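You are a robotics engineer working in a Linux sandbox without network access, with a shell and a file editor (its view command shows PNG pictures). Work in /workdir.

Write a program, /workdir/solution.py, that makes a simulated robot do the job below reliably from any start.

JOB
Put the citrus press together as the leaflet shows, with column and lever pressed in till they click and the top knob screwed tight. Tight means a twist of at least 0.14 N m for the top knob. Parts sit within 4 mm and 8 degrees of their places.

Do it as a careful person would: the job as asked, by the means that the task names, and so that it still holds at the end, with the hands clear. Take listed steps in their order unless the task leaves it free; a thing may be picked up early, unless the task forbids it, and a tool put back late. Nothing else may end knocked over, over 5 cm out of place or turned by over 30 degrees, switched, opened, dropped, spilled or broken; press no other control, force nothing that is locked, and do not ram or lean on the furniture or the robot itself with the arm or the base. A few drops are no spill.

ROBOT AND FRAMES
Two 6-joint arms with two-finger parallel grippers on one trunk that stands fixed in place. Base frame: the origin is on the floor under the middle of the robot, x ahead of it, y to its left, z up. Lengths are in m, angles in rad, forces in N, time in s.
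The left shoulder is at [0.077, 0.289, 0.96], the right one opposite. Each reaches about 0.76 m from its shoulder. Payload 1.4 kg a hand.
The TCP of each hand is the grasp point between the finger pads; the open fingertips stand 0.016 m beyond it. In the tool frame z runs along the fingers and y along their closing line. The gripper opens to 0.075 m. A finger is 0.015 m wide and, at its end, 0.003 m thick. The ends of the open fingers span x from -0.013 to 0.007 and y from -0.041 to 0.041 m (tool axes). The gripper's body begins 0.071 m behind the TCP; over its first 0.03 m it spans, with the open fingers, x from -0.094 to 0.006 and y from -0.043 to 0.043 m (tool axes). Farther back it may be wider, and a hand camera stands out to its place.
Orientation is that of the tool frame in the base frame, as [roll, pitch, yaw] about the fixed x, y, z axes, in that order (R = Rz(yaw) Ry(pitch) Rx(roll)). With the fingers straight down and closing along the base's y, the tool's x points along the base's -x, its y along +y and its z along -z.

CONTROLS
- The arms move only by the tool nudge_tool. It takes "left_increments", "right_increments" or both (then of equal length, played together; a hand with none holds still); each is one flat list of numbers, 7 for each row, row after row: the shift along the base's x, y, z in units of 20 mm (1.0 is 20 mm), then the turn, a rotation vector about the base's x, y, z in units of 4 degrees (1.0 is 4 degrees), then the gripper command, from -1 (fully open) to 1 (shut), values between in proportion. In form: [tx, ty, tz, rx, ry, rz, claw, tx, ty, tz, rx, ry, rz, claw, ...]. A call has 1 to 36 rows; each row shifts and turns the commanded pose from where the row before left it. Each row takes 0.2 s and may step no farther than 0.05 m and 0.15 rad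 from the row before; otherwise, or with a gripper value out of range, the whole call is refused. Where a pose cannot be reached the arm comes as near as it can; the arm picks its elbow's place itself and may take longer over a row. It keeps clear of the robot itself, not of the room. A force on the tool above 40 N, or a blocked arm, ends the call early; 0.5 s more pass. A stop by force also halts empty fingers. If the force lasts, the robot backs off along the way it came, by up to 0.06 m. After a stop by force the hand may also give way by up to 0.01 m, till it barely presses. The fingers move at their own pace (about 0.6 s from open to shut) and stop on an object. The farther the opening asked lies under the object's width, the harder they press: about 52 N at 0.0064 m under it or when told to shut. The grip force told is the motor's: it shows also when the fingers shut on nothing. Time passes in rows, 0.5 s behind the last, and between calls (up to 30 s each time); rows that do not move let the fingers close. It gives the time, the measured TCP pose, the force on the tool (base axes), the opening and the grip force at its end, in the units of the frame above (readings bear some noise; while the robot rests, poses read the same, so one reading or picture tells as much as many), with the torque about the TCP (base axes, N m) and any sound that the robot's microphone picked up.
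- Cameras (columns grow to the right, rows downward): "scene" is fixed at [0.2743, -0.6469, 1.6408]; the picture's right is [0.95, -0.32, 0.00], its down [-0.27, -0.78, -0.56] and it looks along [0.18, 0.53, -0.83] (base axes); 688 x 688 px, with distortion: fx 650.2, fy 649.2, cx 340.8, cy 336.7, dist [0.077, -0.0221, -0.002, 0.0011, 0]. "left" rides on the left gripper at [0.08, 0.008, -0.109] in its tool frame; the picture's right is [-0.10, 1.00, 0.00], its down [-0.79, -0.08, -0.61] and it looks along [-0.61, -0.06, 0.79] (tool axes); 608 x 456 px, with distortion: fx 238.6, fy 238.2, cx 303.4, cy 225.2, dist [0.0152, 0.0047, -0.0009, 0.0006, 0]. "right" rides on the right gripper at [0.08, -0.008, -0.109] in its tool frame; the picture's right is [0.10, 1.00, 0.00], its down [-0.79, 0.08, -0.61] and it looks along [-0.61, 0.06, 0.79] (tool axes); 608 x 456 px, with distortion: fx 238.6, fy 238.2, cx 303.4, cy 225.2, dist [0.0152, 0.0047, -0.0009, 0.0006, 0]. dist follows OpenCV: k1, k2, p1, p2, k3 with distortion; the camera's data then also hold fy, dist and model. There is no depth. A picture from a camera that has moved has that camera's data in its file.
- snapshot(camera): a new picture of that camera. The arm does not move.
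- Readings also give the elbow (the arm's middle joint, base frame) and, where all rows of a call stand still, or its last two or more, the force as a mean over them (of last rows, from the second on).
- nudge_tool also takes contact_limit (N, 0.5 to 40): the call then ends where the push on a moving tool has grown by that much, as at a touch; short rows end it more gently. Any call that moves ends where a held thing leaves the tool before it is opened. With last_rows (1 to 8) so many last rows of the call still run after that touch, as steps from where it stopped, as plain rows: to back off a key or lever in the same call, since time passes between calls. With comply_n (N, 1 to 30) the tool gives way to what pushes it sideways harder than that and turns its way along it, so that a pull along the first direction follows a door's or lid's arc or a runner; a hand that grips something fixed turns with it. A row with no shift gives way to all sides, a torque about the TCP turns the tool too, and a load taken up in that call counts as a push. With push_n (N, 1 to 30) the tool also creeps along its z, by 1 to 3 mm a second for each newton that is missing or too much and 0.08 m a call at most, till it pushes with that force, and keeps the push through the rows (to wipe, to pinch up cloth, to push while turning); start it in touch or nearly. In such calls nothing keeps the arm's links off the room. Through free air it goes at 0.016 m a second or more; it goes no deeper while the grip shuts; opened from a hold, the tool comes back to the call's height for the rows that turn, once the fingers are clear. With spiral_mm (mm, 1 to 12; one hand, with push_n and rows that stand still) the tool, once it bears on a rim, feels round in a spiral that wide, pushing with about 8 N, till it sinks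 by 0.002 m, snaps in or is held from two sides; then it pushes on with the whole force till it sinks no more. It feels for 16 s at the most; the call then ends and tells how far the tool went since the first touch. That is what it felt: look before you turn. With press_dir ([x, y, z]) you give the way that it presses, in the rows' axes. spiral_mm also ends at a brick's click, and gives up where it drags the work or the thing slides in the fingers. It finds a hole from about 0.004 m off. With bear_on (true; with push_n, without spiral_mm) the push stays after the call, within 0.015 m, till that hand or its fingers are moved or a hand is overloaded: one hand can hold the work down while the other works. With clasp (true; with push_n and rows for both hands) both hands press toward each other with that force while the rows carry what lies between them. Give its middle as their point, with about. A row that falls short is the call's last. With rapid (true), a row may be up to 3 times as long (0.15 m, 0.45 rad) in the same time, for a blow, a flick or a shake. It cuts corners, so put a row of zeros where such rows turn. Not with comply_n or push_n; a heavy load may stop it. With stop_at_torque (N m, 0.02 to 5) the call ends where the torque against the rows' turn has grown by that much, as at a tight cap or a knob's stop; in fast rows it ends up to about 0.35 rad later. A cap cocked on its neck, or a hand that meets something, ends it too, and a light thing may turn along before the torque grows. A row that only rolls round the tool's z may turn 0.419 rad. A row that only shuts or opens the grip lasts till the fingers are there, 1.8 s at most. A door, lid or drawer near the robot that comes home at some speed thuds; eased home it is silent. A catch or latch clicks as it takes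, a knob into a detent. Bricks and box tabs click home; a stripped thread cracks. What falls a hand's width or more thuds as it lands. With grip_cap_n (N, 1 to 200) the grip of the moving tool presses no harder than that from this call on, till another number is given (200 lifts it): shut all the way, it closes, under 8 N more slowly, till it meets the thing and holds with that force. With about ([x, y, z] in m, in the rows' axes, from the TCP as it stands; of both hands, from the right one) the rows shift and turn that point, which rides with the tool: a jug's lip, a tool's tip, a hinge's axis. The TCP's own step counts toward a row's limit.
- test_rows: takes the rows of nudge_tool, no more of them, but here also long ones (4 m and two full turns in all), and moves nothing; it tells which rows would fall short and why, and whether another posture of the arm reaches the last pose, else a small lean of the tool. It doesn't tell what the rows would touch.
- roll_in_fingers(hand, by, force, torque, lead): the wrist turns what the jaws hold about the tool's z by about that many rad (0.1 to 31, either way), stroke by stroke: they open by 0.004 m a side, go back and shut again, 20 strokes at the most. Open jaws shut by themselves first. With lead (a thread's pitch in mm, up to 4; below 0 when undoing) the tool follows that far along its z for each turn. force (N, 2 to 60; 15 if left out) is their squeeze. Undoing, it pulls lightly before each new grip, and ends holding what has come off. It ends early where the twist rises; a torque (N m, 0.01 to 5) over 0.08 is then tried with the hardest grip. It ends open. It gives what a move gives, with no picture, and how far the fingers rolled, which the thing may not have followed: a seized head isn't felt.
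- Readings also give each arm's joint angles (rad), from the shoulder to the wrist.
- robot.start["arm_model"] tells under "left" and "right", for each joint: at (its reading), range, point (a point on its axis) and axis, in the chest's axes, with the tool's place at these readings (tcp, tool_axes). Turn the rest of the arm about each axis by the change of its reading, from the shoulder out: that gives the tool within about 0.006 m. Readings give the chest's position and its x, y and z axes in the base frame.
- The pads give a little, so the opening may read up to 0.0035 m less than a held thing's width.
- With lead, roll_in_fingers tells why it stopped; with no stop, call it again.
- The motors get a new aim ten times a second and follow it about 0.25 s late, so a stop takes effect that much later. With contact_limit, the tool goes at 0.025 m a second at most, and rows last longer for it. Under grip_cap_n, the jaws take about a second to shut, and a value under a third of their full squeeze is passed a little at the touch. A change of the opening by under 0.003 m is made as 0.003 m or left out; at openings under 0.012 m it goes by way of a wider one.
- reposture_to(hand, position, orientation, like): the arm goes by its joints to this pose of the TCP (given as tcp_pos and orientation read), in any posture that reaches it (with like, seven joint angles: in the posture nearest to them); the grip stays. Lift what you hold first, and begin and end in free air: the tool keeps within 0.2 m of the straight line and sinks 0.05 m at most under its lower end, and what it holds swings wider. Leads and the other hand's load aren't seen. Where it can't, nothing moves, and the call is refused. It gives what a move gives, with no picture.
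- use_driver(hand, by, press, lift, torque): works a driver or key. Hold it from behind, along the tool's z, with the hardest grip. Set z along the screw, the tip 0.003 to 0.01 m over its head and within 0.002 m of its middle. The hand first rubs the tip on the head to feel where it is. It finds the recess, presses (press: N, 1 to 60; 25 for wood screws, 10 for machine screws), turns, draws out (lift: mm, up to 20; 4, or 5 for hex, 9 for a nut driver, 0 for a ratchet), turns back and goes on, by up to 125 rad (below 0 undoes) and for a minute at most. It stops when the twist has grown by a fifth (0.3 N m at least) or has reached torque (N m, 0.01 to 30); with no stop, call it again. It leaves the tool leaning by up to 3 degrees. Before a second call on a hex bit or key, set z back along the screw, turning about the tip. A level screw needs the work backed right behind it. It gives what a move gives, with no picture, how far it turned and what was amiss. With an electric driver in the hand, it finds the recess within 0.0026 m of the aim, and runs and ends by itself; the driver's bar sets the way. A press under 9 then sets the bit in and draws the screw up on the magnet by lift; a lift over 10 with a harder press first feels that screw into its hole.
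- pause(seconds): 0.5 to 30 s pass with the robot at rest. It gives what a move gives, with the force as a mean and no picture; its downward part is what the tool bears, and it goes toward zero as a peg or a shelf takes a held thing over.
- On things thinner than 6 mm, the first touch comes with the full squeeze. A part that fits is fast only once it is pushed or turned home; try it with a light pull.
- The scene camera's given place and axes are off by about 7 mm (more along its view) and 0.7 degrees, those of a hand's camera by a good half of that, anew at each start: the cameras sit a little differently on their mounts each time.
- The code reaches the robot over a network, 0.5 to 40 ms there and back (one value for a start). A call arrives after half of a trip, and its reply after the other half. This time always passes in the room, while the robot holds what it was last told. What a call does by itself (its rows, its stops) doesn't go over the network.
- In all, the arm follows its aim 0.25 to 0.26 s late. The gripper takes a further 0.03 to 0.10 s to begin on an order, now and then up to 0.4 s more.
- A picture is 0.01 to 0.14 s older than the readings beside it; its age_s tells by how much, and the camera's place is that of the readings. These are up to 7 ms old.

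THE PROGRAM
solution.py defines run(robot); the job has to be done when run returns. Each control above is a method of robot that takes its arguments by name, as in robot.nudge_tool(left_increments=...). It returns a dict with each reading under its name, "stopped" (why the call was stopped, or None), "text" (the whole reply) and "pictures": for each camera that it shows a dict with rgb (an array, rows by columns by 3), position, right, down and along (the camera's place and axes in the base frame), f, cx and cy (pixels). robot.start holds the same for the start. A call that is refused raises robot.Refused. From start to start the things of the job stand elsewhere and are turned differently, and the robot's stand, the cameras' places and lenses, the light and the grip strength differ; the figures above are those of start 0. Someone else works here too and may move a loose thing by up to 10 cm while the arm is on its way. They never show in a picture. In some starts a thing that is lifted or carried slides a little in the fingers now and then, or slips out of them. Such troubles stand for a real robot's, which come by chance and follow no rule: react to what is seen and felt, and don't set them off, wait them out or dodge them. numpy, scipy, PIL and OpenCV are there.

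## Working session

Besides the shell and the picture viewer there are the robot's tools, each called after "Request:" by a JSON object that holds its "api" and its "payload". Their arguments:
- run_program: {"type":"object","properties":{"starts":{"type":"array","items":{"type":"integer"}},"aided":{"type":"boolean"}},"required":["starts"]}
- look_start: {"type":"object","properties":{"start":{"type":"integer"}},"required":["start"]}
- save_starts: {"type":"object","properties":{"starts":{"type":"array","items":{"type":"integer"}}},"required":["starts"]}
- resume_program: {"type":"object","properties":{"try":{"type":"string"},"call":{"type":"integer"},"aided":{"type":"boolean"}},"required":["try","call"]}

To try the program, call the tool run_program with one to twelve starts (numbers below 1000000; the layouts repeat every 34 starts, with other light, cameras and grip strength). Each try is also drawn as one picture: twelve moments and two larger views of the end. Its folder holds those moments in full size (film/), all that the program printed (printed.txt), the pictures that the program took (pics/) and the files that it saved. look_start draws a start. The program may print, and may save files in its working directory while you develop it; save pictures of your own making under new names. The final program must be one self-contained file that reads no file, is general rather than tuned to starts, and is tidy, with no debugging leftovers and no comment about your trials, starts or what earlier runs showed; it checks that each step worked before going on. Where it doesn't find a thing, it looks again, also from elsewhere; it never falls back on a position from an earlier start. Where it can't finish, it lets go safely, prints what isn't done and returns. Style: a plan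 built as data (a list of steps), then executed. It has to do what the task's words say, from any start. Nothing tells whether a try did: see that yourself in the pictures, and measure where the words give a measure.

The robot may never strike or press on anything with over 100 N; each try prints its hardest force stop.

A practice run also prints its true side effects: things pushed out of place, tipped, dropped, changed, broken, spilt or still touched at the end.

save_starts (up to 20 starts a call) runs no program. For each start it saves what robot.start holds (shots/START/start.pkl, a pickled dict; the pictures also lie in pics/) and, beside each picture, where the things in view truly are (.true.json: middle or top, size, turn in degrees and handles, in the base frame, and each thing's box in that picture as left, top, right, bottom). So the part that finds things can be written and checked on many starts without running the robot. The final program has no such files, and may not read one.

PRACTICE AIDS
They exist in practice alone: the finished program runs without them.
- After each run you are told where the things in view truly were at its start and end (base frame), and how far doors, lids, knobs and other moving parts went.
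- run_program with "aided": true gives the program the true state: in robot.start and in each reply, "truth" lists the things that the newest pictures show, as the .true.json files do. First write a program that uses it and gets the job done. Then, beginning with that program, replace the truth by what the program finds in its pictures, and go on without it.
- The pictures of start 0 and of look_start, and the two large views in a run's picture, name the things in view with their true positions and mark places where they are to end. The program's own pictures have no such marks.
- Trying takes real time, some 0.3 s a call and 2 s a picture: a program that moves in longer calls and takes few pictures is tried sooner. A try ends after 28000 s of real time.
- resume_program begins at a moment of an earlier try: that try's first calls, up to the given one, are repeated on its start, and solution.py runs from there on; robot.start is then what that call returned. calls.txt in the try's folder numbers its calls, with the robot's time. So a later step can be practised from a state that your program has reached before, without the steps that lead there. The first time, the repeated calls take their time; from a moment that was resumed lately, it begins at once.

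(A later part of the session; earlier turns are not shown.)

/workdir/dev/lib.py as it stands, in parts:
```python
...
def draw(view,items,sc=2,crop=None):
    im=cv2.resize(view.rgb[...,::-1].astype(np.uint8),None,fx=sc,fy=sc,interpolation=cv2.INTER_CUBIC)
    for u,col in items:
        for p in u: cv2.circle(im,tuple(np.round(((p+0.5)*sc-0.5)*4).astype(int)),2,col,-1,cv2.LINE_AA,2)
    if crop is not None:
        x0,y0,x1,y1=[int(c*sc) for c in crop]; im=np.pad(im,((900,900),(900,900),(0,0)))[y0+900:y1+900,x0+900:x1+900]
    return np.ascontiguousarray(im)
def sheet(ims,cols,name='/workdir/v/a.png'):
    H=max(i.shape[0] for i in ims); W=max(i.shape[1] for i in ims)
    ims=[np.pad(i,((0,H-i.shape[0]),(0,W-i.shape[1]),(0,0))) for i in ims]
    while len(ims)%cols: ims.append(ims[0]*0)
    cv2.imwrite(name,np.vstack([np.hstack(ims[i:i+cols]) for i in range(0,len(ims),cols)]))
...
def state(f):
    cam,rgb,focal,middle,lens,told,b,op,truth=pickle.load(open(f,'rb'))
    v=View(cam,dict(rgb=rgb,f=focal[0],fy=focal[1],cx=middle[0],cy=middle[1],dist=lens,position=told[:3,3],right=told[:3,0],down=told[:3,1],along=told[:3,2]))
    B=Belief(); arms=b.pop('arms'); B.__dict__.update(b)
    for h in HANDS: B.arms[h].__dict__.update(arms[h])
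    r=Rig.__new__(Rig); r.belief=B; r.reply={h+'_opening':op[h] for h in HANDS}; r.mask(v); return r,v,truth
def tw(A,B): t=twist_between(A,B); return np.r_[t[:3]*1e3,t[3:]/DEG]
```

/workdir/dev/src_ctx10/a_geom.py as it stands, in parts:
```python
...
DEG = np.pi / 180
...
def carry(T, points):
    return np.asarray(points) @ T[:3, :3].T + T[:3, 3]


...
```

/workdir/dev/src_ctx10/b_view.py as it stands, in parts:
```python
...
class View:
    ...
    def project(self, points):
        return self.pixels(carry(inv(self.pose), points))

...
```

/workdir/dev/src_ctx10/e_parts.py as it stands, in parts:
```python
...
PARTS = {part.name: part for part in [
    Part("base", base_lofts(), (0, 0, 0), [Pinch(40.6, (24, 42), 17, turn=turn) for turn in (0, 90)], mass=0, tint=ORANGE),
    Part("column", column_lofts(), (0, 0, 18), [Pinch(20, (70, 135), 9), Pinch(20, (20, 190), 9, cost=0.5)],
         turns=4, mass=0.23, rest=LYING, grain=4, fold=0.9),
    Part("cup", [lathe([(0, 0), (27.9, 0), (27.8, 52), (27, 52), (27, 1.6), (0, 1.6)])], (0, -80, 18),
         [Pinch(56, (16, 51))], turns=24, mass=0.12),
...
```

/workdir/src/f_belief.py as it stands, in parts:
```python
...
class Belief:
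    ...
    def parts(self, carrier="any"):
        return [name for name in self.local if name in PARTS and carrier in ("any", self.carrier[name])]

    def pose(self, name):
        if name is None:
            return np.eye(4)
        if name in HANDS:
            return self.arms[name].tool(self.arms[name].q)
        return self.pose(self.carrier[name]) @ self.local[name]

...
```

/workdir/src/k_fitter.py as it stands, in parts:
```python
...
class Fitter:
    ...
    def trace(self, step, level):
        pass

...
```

```bash
cd /workdir && sed -n 1,62p src/d_arm.py; sed -n 76,127p src/d_arm.py
```

```text
# ---------------------------------------------------------------- the arms' geometry

SHOULDER = {"left": np.array([0.06, 0.3, 0.96]), "right": np.array([0.06, -0.3, 0.96])}
UPPER_ARM, FOREARM, FOREARM_BEND, WRIST = 0.264, np.hypot(0.245, 0.06), np.arctan2(0.245, 0.06), 0.074
FLANGE = np.array([0.044, 0.0, 0.1663])
JOINT_LOW = np.array([-2.0, -1.2, 0.46, -1.536, -1.536, -2.059])
JOINT_HIGH = np.array([2.0, 2.059, 3.054, 1.536, 1.536, 2.059])
LENS = np.array([0.08, 0.0, -0.109])
FULL_OPEN = 0.075


def turning(axis, angle):
    c, s = np.cos(angle), np.sin(angle)
    out = np.zeros(np.shape(angle) + (3, 3))
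    i, j = (axis + 1) % 3, (axis + 2) % 3
    out[..., axis, axis], out[..., i, i], out[..., j, j], out[..., j, i], out[..., i, j] = 1, c, c, s, -s
    return out


def skeleton(hand, q):
    """For joint angles of any batch shape: the places of shoulder, elbow and wrist joints, two link axes and the tool."""
    q = np.moveaxis(np.asarray(q, float), -1, 0)
    swing = turning(2, q[0])
    fore = q[1] + q[2] - np.pi / 2
    pitched = swing @ turning(1, fore + q[3])

    def leaning(angle):
        return swing[..., 0] * np.sin(angle)[..., None] + UP * np.cos(angle)[..., None]

    shoulder = SHOULDER[hand] + 0.02 * swing[..., 0]
    elbow = shoulder + UPPER_ARM * leaning(q[1])
    wrist = elbow + FOREARM * leaning(fore + FOREARM_BEND)
    knuckle = wrist + WRIST * pitched[..., 0]
    tool = np.zeros(q.shape[1:] + (4, 4))
    tool[..., :3, :3] = pitched @ turning(2, q[4]) @ turning(0, q[5]) @ turning(1, np.pi / 2)
    tool[..., :3, 3], tool[..., 3, 3] = knuckle + tool[..., :3, :3] @ FLANGE, 1
    return shoulder, elbow, wrist, knuckle, leaning(fore), pitched[..., 2], tool


def forward(hand, q):
    return skeleton(hand, q)[-1]


def backward(hand, tool):
    """The joint angles for tool poses of any batch shape; NaN where the arm is too short."""
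    axes = tool[..., :3, :3]
    x, y, z = np.moveaxis(tool[..., :3, 3] - axes @ FLANGE - SHOULDER[hand], -1, 0)
    swing = np.arctan2(y, x)
    local = turning(2, -swing) @ axes
    yaw = np.arcsin(np.clip(local[..., 1, 2], -1, 1))
    pitch = np.arctan2(-local[..., 2, 2], local[..., 0, 2])
    roll = np.arctan2(local[..., 1, 0], local[..., 1, 1])
    out, up = np.hypot(x, y) - 0.02 - WRIST * np.cos(pitch), z + WRIST * np.sin(pitch)
    cosine = (out * out + up * up - UPPER_ARM ** 2 - FOREARM ** 2) / (2 * UPPER_ARM * FOREARM)
    bend = np.arccos(np.where(abs(cosine) <= 1, cosine, np.nan))
    lift = np.arctan2(out, up) - np.arctan2(FOREARM * np.sin(bend), UPPER_ARM + FOREARM * np.cos(bend))
    elbow = bend - FOREARM_BEND + np.pi / 2
    return np.stack([swing, lift, elbow, wrap(pitch - lift - elbow + np.pi / 2), yaw, roll], -1)




def placed(tool, points):
    """Points given in the tool frame, for tool poses of any batch shape."""
    return points @ np.swapaxes(tool[..., :3, :3], -1, -2) + tool[..., None, :3, 3]


def link_balls(hand, q):
    """Balls that cover the links from the shoulder to the gripper's motor: centres and radii."""
    shoulder, elbow, wrist, knuckle, fore, yaw_axis, tool = skeleton(hand, q)
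    crook = elbow + 0.055 * fore
    balls = [(shoulder + (elbow - shoulder) * u, 0.045) for u in np.linspace(0, 1, 7)]
    balls += [(crook + (wrist - crook) * u, 0.04) for u in np.linspace(0, 1, 7)]
    balls += [(knuckle + yaw_axis * d, 0.039) for d in (0.0, 0.035, 0.07)] + [((wrist + knuckle) / 2 + yaw_axis * 0.035, 0.042)]
    balls += [(knuckle + tool[..., :3, 2] * d, 0.037) for d in (0.025, 0.05)]
    return np.stack([c for c, _ in balls], -2), np.array([r for _, r in balls])


def holding_torques(hand, q, load):
    """What gravity asks of the joints, with a load in kg at the fingers."""
    shoulder, elbow, wrist, knuckle, _, yaw_axis, tool = skeleton(hand, q)
    pitch_axis = turning(2, q[..., 0])[..., 1]
    masses = [(1.3, (shoulder + elbow) / 2), (1.0, (elbow + wrist) / 2), (0.5, (wrist + knuckle) / 2),
              (0.9, knuckle + 0.056 * tool[..., :3, 2]), (load, tool[..., :3, 3])]
    torques = [sum(m * (np.cross(at - joint, -9.81 * UP) * axis).sum(-1) for m, at in masses[i:]) for i, (joint, axis)
               in enumerate([(shoulder, pitch_axis), (elbow, pitch_axis), (wrist, pitch_axis), (knuckle, yaw_axis)])]
    return np.stack([0 * torques[0], *torques, 0 * torques[0]], -1)


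def nominal_mount(hand):
    side = 1 if hand == "left" else -1
    along = unit(np.array([-0.6093, -0.0598 * side, 0.7907]))
    down = unit(np.cross(along, (-0.0976 * side, 0.9952, 0)))
    return pose(LENS + (0, 0.008 * side, 0), np.c_[np.cross(down, along), down, along])


def finger_outline(z):
    """At a depth along the fingers (mm): the rear edge's x, and how far the inner and outer faces stand off."""
    depths = (-67, -49, -42, -30, -11, 16)
    return (np.interp(z, depths, values) for values in
            ((-93, -93, -70, -49, -27.6, -5.4), (5.2, 4.2, 3.5, 2.3, 0.5, 0), (25, 24, 20.4, 15.3, 7.3, 2.6)))


def finger_points(depths):
    points = []
    for z in depths:
        rear, inner, outer = finger_outline(z)
        for u in np.linspace(0, 1, 4 if z > 8 else 6 if z > -8 else 8):
            points += [(6.8 + u * (rear - 6.8), y, z) for y in (inner, outer + u * (inner + 2.6 - outer))]
    return np.array(points) * MM
```

```bash
cd /workdir && awk '($1>=744 && $1<=751)||($1>=773 && $1<=780)' runs/048_start1001/moves.txt | tr -s ' ' | cut -c1-170; W=100 dev/lg 048_start1001 '1527.7 admit' 14; cat dev/t34.py; cd dev; python - <<'E'
from lib import *
ims=[]
for k in (747,776):
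    r,v,t=state(glob.glob(f'/workdir/runs/048_start1001/o/{k:04d}_*.pkl')[0]); B=r.belief
    print(B.arms['right'].errors[:6]/DEG,B.arms['right'].errors[6:12]*1e3,B.arms['right'].errors[12:15]*1e3,B.arms['right'].q, tw(v.told,v.pose))
    ims.append(draw(v,[(v.project(carry(B.pose(n),v.trace(PARTS[n].mesh,B.pose(n)).points)),(0,255,0)) for n in B.parts()],1.3))
sheet(ims,2)
E
```

```text
745 745 r 1 [-0.07 0.447 1.802 0.137 -0.014 -0.016] dq [ -0.6 -5.9 4.8 -11.1 3.6 -1.6] F [ 0.3 0.4 -1.8 -0. 0. 0. ] op 74.4 
746 746 r 13 [-0.24 1.398 0.516 0.58 0.552 -0.492] dq [ -3. -35.7 36.1 -44. 2.8 -1.3] F [ 9.8 -2.1 -1.8 0. 0.1 -0. ] op 74.4 
751 751 r 23 [-0.354 -0.457 1.934 1.402 -0.002 0.001] dq [ 1.2 1.8 -31.6 2.1 -2.7 2.7] F [-0.6 -0.4 -4.1 -0. -0. 0. ] op 74.4 
774 774 r 1 [ 0.043 0.562 1.404 0.619 -0.222 0.241] dq [ 3.2 4.5 -10.3 9.7 -4.9 3.7] F [-0.2 -1.2 0.1 0. 0. 0. ] op 75.0 
775 775 r 12 [-0.158 1.345 0.553 0.653 0.52 -0.529] dq [ -4. -14.5 16.4 -11.6 6.9 -9.9] F [10.1 -2. 0.1 -0. 0.1 -0. ] op 75.0 
780 780 r 22 [-0.357 -0.449 1.929 1.405 0.001 -0.002] dq [ 4.9 -6.2 -27.3 -1.1 -5.6 5.3] F [-1.7 -0.6 -4.4 0. 0. -0. ] op 75.0 
1527.7 admit lever [ 696. -324. 750.9] up [1. 0. 0.] calls 0
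1527.7 search done calls 0
1527.7 look 790 scene lea:0.80/0.6 hea:0.54/0.1 rin:0.43/0.1 str:0.54/0.1 fun:0.56/0.1 spr:0.44/0.0 
1527.7 by_table lever right cost 8.9 calls 0
1527.7 best lever right skew -48 cost 8.9 final False w 10 at [-0. 8. 62.] pick (80, 48) place (68, 50) [341.3 133.5] calls 0
1539.9 look 793 right lea:0.66/2.5 bas:0.56/3.0 hea!:0.31/1.0 lev:0.42/4.9 rin:0.34/1.7 spr:0.47/0.4
1542.6 settle True [-0.9 -1.3 -6.3 -0.2 0.7 -0.2] bias [ 0.5 18.6 -17.5 16.2 -2.4 0.5] calls 1
1542.6 look 796 right lea:0.88/1.6 bas:0.57/3.6 hea:0.37/0.8 lev:0.55/2.0 col!:0.05/0.7 rin:0.33/1.4
1544.5 settle True [-0.2 -0.7 -1. -0. -0.2 -0.1] bias [ 1.4 11.1 -1.7 1.7 -1.5 1.3] calls 1
1546.2 look 800 right lea:0.67/3.8 bas:0.58/1.3 rin:0.39/1.1 col!:0.25/0.2 spr:0.44/0.5 hea!:0.16/0.
1548.5 look 802 right lea:0.67/2.0 bas:0.67/1.6 hea!:0.29/2.9 col:0.38/1.5 rin:0.45/1.5 spr:0.33/0.6
1548.5 take lever opening 8.6 inhand [ 0.5 1.9 -2.4 0.1 -0.1 -2.6] F [ 0. 0. -1.2] dz 13.6 calls 12
1548.5 by_table lever right cost 3.3 calls 0
1548.5 best lever right skew 0 cost 3.3 final False w 10 at [ 0.5 9.9 59.6] pick (33, 49) place (68, 50) [341.3 133.5] calls 0
from lib import *
# t34 RUN part look...  : zoomed overlay round the part's foot
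run,name=sys.argv[1:3]; ims=[]
for k in sys.argv[3:]:
    r,v,t=state(glob.glob(f'/workdir/runs/{run}/o/{int(k):04d}_*.pkl')[0]); B=r.belief; r.missed=dict.fromkeys(PARTS,0)
    F=r.study(v,[name,'column']); v.pose=B.pose(v.camera+' camera')
    p=v.project(carry(B.pose(name),np.array([(0,0,0.012)])))[0]; w=v.focal[0]*0.05/v.depth(B.pose(name)[:3,3]); 
    items=[(v.project(carry(B.pose(n),F[n].trace.points)),c) for n,c in((name,(0,255,0)),('column',(255,0,255))) if n in F and len(F[n].trace)]
    for it in ([],items): ims.append(label(cv2.resize(draw(v,it,max(2,int(200/w)),(p[0]-w,p[1]-w,p[0]+w,p[1]+w)),(380,380)),k))
sheet(ims,4)
[-0.26 -0.43 -0.14 -6.06  0.94  0.98] [0.   0.96 0.63 4.37 7.77 0.  ] [-18.66  -3.02  -0.77] [-0.24  1.4   0.52  0.58  0.55 -0.49] [-2.54 -0.03  2.21  0.03 -5.82  0.44]
[-0.52 -0.33 -0.21 -6.04  0.93  0.97] [0.   0.91 0.71 4.11 7.97 0.  ] [-19.2   -2.56  -1.22] [-0.16  1.34  0.55  0.65  0.52 -0.53] [-3.59  1.27  1.11  0.42 -5.87  0.12]
```

View /workdir/v/a.png

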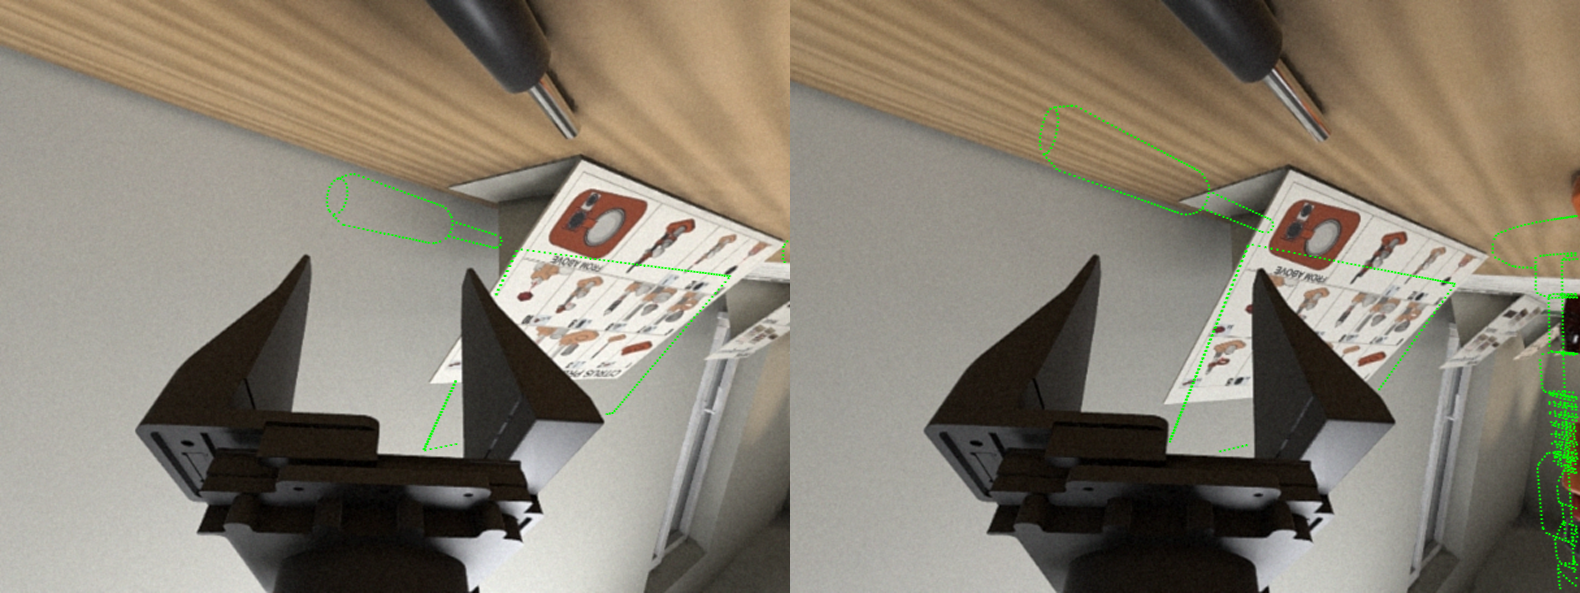

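```bash
cd /workdir; ls; ls dev src; wc -l src/*.py; ls runs | tail -20; df -h /workdir | tail -1
```

```text
dev
pics
runs
shots
solution.py
src
start0
v
dev:
aid.py
boxcal.py
build.py
cadm.py
cfit.pkl
cfit.py
cfit2.pkl
cp
crops.py
drop.py
dropwhich
e1.py
e10.py
e2.py
e3.py
e4.py
e5.py
e6.py
e7.py
e8.py
e9.py
efit.py
fr.py
gfit.pkl
gfit.py
gkey
good_040.py
gr_2.pkl
gr_h1.pkl
gr_h2.pkl
gr_h3.pkl
gr_h4.pkl
gr_h5.pkl
gr_h6.pkl
hook.py
kin.py
leaf.pkl
leaf.py
lg
lib.py
mont.py
only.py
ov
replay.py
rs.py
sfit.py
show.py
sm
snagop
sr.py
src_ctx10
src_ctx5
src_ctx9
stats.py
stud.pkl
sv.py
t1.py
t10.py
t11.py
t12.py
t13.py
t14.py
t15.py
t16.py
t17.py
t18.py
t19.py
t2.py
t20.py
t21.py
t22.py
t3.py
t30.py
t31.py
t32.py
t33.py
t34.py
t35.py
t36.py
t37.py
t38.py
t39.py
t4.py
t40.py
t5.py
t6.py
t7.py
t8.py
t9.py
t9a.txt
t9b.txt
x0.py

src:
a_geom.py
b_view.py
c_hand.py
d_arm.py
e_parts.py
f_belief.py
g_room.py
g_ways.py
h_rig.py
i_finder.py
j_hands.py
k_fitter.py
   218 src/a_geom.py
   295 src/b_view.py
    23 src/c_hand.py
   142 src/d_arm.py
   178 src/e_parts.py
   173 src/f_belief.py
   126 src/g_room.py
   314 src/g_ways.py
   267 src/h_rig.py
   283 src/i_finder.py
   199 src/j_hands.py
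   428 src/k_fitter.py
  2646 total
045_start64
045_start65
045_start66
045_start67
046_start49
046_start512
046_start513
046_start516
046_start528
046_start63
047_start49
047_start83
048_start1001
048_start1002
048_start1003
048_start1004
048_start1005
048_start1006
048_start1007
048_start1008
/dev/vda        252G   13G   69G  16% /
```

```bash
cd /workdir; cat src/h_rig.py
```

```text
# ---------------------------------------------------------------- moving and looking

PARKED = {"left": np.array([0.35, -0.45, 1.9, 1.4, 0, 0]), "right": np.array([-0.35, -0.45, 1.9, 1.4, 0, 0])}


class Snag(Exception):
    """Something did not go as meant; the step that meets it tries anew."""


def other_hand(hand):
    return HANDS[1 - HANDS.index(hand)]


def eased(count):
    run = np.arange(1, count + 1) / count
    return run * run * (3 - 2 * run)


class Rig:
    """The robot with its belief: moves in the true base frame, and takes pictures into the belief."""

    DRAG = np.array([2.5, 5.0, 2.0, 4.0, 4.5, 3.5]) * 1e-3
    STIFFNESS = np.array([80.0, 80.0, 70.0, 14.0, 12.0, 12.0])

    def __init__(self, robot):
        self.robot, self.belief, self.reply, self.chance = robot, Belief(), robot.start, np.random.default_rng(1)
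        self.aim = {hand: self.reading(hand) for hand in HANDS}
        self.asked = {hand: FULL_OPEN for hand in HANDS}
        self.bias = {hand: np.zeros(6) for hand in HANDS}
        self.way = {hand: np.zeros(6) for hand in HANDS}
        self.adrift = {hand: False for hand in HANDS}
        self.clicks, self.missed = 0, dict.fromkeys(PARTS, 0)
        self.note(robot.start)
        self.wanted = {hand: self.joints(hand) for hand in HANDS}
        for camera in ("scene", *HANDS):
            self.mount(View(camera, robot.start["pictures"][camera]))

    def mount(self, view):
        """Start a camera's pose off; a hand's camera is set right by the fingers that it sees."""
        name, hand = view.camera + " camera", view.camera if view.camera in HANDS else None
        local = nominal_mount(hand) if hand else view.told
        axes = np.kron(np.eye(2), local[:3, :3])
        doubt = spread_of((3, 3, 5.5), 0.35) if hand else spread_of((6, 6, 11), 0.6)
        self.belief.put(name, local, axes @ doubt @ axes.T, hand)
        if hand:
            view.pose, tool = self.belief.pose(name), self.tool(hand)
            fingers, body = gripper_meshes(hand, round(self.opening(hand) / MM))
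            slopes, doubt = self.belief.between(hand, name)
            fit = Fit(view, fingers, tool, doubt, [(body, tool)])
            if fit.support > 0.4:
                self.belief.learn(slopes, doubt, fit.twist, fit.left)

    def reading(self, hand):
        return pose(self.reply[hand + "_tcp_pos"], Rotation.from_euler("xyz", self.reply[hand + "_orientation"]).as_matrix())

    def note(self, reply):
        self.reply = reply
        self.clicks += any(word in str(reply.get("heard")) for word in ("snap", "click"))
        for hand in HANDS:
            swing, lift, _, elbow, pitch, yaw, roll = reply[hand + "_joint angles"]
            side = 1 if hand == "right" else -1
            q = np.array([side * swing, lift, elbow, pitch, side * (np.pi / 2 - yaw), side * roll])
            q += np.linalg.lstsq(jacobian(hand, q), twist_between(forward(hand, q), self.reading(hand)), rcond=0.02)[0]
            self.belief.moved(hand, q)

    def tool(self, hand):
        return self.belief.pose(hand)

    def joints(self, hand):
        return self.belief.arms[hand].q

    def opening(self, hand):
        return self.reply[hand + "_opening"]

    def twisting(self, hand):
        """The torque on the tool about the upright."""
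        return self.reply[hand + "_moment"][2]

    def room(self, hand, ignore=(), alone=False):
        other = other_hand(hand)
        return Room(self.belief, hand, ignore, None if alone else arm_balls(self.belief, other, self.opening(other)))

    def play(self, hand, aims, **options):
        """Send the commanded poses as rows; returns why they ended early, or None."""
        rows, last = [], self.aim[hand]
        for aim in aims:
            step = twist_between(last, aim)
            count = 1 + int(max(np.linalg.norm(step[:3]) / 0.048, np.linalg.norm(step[3:]) / 0.145))
            rows += [[*step[:3] / count / 0.02, *step[3:] / count / (4 * DEG), 1 - 2 * self.asked[hand] / FULL_OPEN]] * count
            last = aim
        for first in range(0, len(rows), 36):
            flat = [float(x) for row in rows[first:first + 36] for x in row]
            self.note(self.robot.nudge_tool(**{hand + "_increments": flat}, **options))
            ended = self.reply["stopped"] or next((str(value) for key, value in self.reply.items() if "out of reach" in key), None)
            if ended:
                self.anchor(hand)
                return ended
        self.aim[hand] = last
        return None

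    def anchor(self, hand):
        """Rows count from the commanded pose, which an early end leaves unknown: name it anew, right where the arm is."""
        arm = self.belief.arms[hand]
        arm.load, self.way[hand], self.bias[hand], self.wanted[hand] = arm.mass, np.zeros(6), np.zeros(6), arm.q
        aim = self.aim_for(hand, arm.q)
        try:
            self.note(self.robot.reposture_to(hand=hand, position=aim[:3, 3].tolist(), like=list(self.reply[hand + "_joint angles"]),
                                              orientation=Rotation.from_matrix(aim[:3, :3]).as_euler("xyz").tolist()))
            self.adrift[hand] = bool(self.reply["stopped"])
        except self.robot.Refused:
            self.adrift[hand] = True
        self.aim[hand] = self.reading(hand) if self.adrift[hand] else aim

    def aim_for(self, hand, q):
        """The pose to command for a posture: ahead of each joint's friction and of the load's sag."""
        weight = holding_torques(hand, q, self.belief.arms[hand].load) - holding_torques(hand, q, 0.0)
        ahead = self.way[hand] * self.DRAG + self.bias[hand] - weight / self.STIFFNESS
        return forward(hand, np.clip(q + ahead, JOINT_LOW - [0, 0, 0.12, 0, 0, 0], JOINT_HIGH))

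    def follow(self, hand, postures, **options):
        """Go through joint postures; returns why that ended early, or None."""
        if leeway(np.array(postures)).min() < -0.12:
            raise Snag("out of reach")
        aims, last = [], self.joints(hand)
        for q in postures:
            self.way[hand] = np.clip(self.way[hand] + (q - last) / 0.002, -1, 1)
            aims.append(self.aim_for(hand, q))
            self.wanted[hand] = last = q
        return self.play(hand, aims, **options)

    def travel(self, hand, goal, ignore=()):
        """Go to a joint posture by a free way."""
        if self.adrift[hand]:
            self.anchor(hand)
        path = self.room(hand, ignore).route(self.joints(hand), goal, self.opening(hand), self.chance)
        if path is None:
            raise Snag("no free way")
        postures = []
        for a, b in zip(path, path[1:]):
            tools = forward(hand, np.linspace(a, b, 9))
            length, turn = np.sum([gap(A, B) for A, B in zip(tools, tools[1:])], 0)
            count = 2 + int(max(length / 0.03, turn / 0.095, abs(b - a).max() / 0.12))
            postures += [a + (b - a) * u for u in eased(count)] + [b]
        ended = self.follow(hand, postures)
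        if ended:
            raise Snag(ended)

    def travel_to_best(self, hand, postures, scores):
        """Go to the best of the postures that can be got to; tells whether one could."""
        for q in postures[np.argsort(-scores)[:3]]:
            try:
                self.travel(hand, q)
                return True
            except Snag:
                continue
        return False

    def park(self, hand):
        if abs(self.joints(hand) - PARKED[hand]).max() > 0.1:
            self.travel(hand, PARKED[hand])

    def slide(self, hand, goal, step=0.012, **options):
        """Go to a tool pose in a straight line; returns why it ended early, or None."""
        arm = self.belief.arms[hand]
        start, arm.load = self.tool(hand), arm.mass
        twist = twist_between(start, goal)
        count = 1 + int(max(np.linalg.norm(twist[:3]) / step, np.linalg.norm(twist[3:]) / 0.06))
        tools = np.array([nudged(start, twist * u) for u in eased(count)])
        return self.follow(hand, arm.joints(tools), **options)

    def settle(self, hand, goal, sideways=0.001, upward=0.0018, point=(0, 0, 0), tries=5):
        """Correct in free air till a point of the tool frame is where the goal puts it; tells whether it got there."""
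        wanted = self.belief.arms[hand].joints(goal)
        for attempt in range(tries + 1):
            miss = carry(goal, point) - carry(self.tool(hand), point)
            if np.linalg.norm(miss[:2]) < sideways and abs(miss[2]) < upward and gap(self.tool(hand), goal)[1] < 0.8 * DEG:
                return True
            if attempt < tries:
                self.bias[hand] = np.clip(self.bias[hand] + 0.5 * (self.wanted[hand] - self.joints(hand)), -0.04, 0.04)
                self.follow(hand, [wanted])
        return False

    def trim(self, hand, miss):
        """Aim ahead by part of a miss that is given as a shift of the tool."""
        change = np.linalg.lstsq(jacobian(hand, self.joints(hand)), np.r_[0.6 * miss, 0, 0, 0], rcond=0.02)[0]
        self.bias[hand] = np.clip(self.bias[hand] + change, -0.04, 0.04)

    def strain(self, hand, q):
        """How far the most strained joint gives for each newton that the tool presses down with."""
        return (abs(holding_torques(hand, q, 1 / 9.81) - holding_torques(hand, q, 0.0)) / self.STIFFNESS).max(-1)

    def press(self, hand, goal, force, stir=0.0, rows=2):
        """Stay at the goal and bear down by straining the joints, while circling in ever wider and then narrower rounds."""
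        arm, run = self.belief.arms[hand], np.arange(1, rows + 1)
        radii = stir * abs(np.sin(np.pi * run / rows)) ** 0.7
        tools = np.array([shift(r * np.cos(k), r * np.sin(k)) @ goal for k, r in zip(run, radii)])
        arm.load = arm.mass - force / 9.81
        return self.follow(hand, arm.joints(tools))

    def jab(self, hand, goal, force):
        """One short push down on the spot; a lasting strain of that size would count as a blocked arm."""
        arm, aims = self.belief.arms[hand], []
        for share in (0.5, 1, 0.5, 0):
            arm.load = arm.mass - share * force / 9.81
            aims.append(self.aim_for(hand, arm.joints(goal)))
        return self.play(hand, aims)

    def jaws(self, hand, opening, force=None):
        self.asked[hand] = opening
        self.play(hand, [self.aim[hand]], **({"grip_cap_n": force} if force else {}))

    def picture(self, camera):
        view = View(camera, self.robot.snapshot(camera=camera)["pictures"][camera])
        view.posture = self.joints(camera) if camera in HANDS else None
        self.mask(view)
        return view

    def mask(self, view):
        view.pose = self.belief.pose(view.camera + " camera")
        pieces, centres, radii = [(TRUNK, np.eye(4))] if view.camera == "scene" else [], [], []
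        for hand, arm in self.belief.arms.items():
            pieces += [(mesh, self.tool(hand)) for mesh in gripper_meshes(hand, round(self.opening(hand) / MM))]
            links, sizes = link_balls(hand, arm.q + arm.bent(arm.q))
            centres += list(links)
            radii += list(sizes * 1.1)
            if hand != view.camera:
                centres += list(carry(self.tool(hand), [(x, 0, -0.123) for x in np.linspace(0.089, 0, 9)]))
                radii += [0.021] + [0.011] * 8
        view.block(pieces, (centres, radii))

    def study(self, view, first=(), only=None):
        """Learn from each part that the picture should show, the surest first; returns the fits by name."""
        belief, camera, worth = self.belief, view.camera + " camera", {}
        for name in belief.parts() if only is None else only:
            points = carry(belief.pose(name), PARTS[name].hull)
            size = view.shows(points).sum() * (view.focal[0] * 0.008 / max(view.depth(points.mean(0)), 0.05)) ** 2
            if size > 500 or (name in first and size > 0):
                worth[name] = size / (np.trace(belief.between(name, camera)[1][:3, :3]) + 0.002 ** 2)
        fits = {name: belief.sight(view, name) for name in sorted(worth, key=worth.get, reverse=True)}
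        for name, fit in fits.items():
            self.missed[name] = 0 if fit.support > 0.6 * PARTS[name].crisp else self.missed[name] + (fit.seen > 40 and not fit.good)
        return fits

    def look(self, camera, first=()):
        """Study a new picture, and one more if nothing in it is as expected."""
        fits = self.study(self.picture(camera), first)
        if len(fits) > 1 and not any(fit.good for fit in fits.values()):
            fits = self.study(self.picture(camera), first)
        return fits

    def viewpoints(self, hand, target, distances):
        """Free postures from which the hand's camera sees the target, with the unit rays from the target to the camera."""
        room, mount = self.room(hand), self.belief.local[hand + " camera"]
        ahead = np.arctan2(*(target - SHOULDER[hand])[1::-1])
        turn, tilt, distance, aside = np.array(list(itertools.product(
            np.arange(-100, 101, 12.5) * DEG, np.arange(-10, 91, 10) * DEG, distances, (-0.5, 0, 0.5)))).T
        tools = np.tile(np.eye(4), (len(turn), 1, 1))
        tools[:, :3, :3] = aimed(ahead + turn, tilt)
        local = carry(mount, unit(np.c_[aside, 0 * aside - 0.42, 0 * aside + 1]) * distance[:, None])
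        tools[:, :3, 3] = target - np.einsum("nij,nj->ni", tools[:, :3, :3], local)
        q = room.arm.joints(tools)
        able = leeway(q) > 0.1
        able[able] = room.clearance(q[able], self.opening(hand)) > 0.028
        rays = placed(tools[able], mount[None, :3, 3])[:, 0] - target
        return q[able], rays, abs(aside[able])
```

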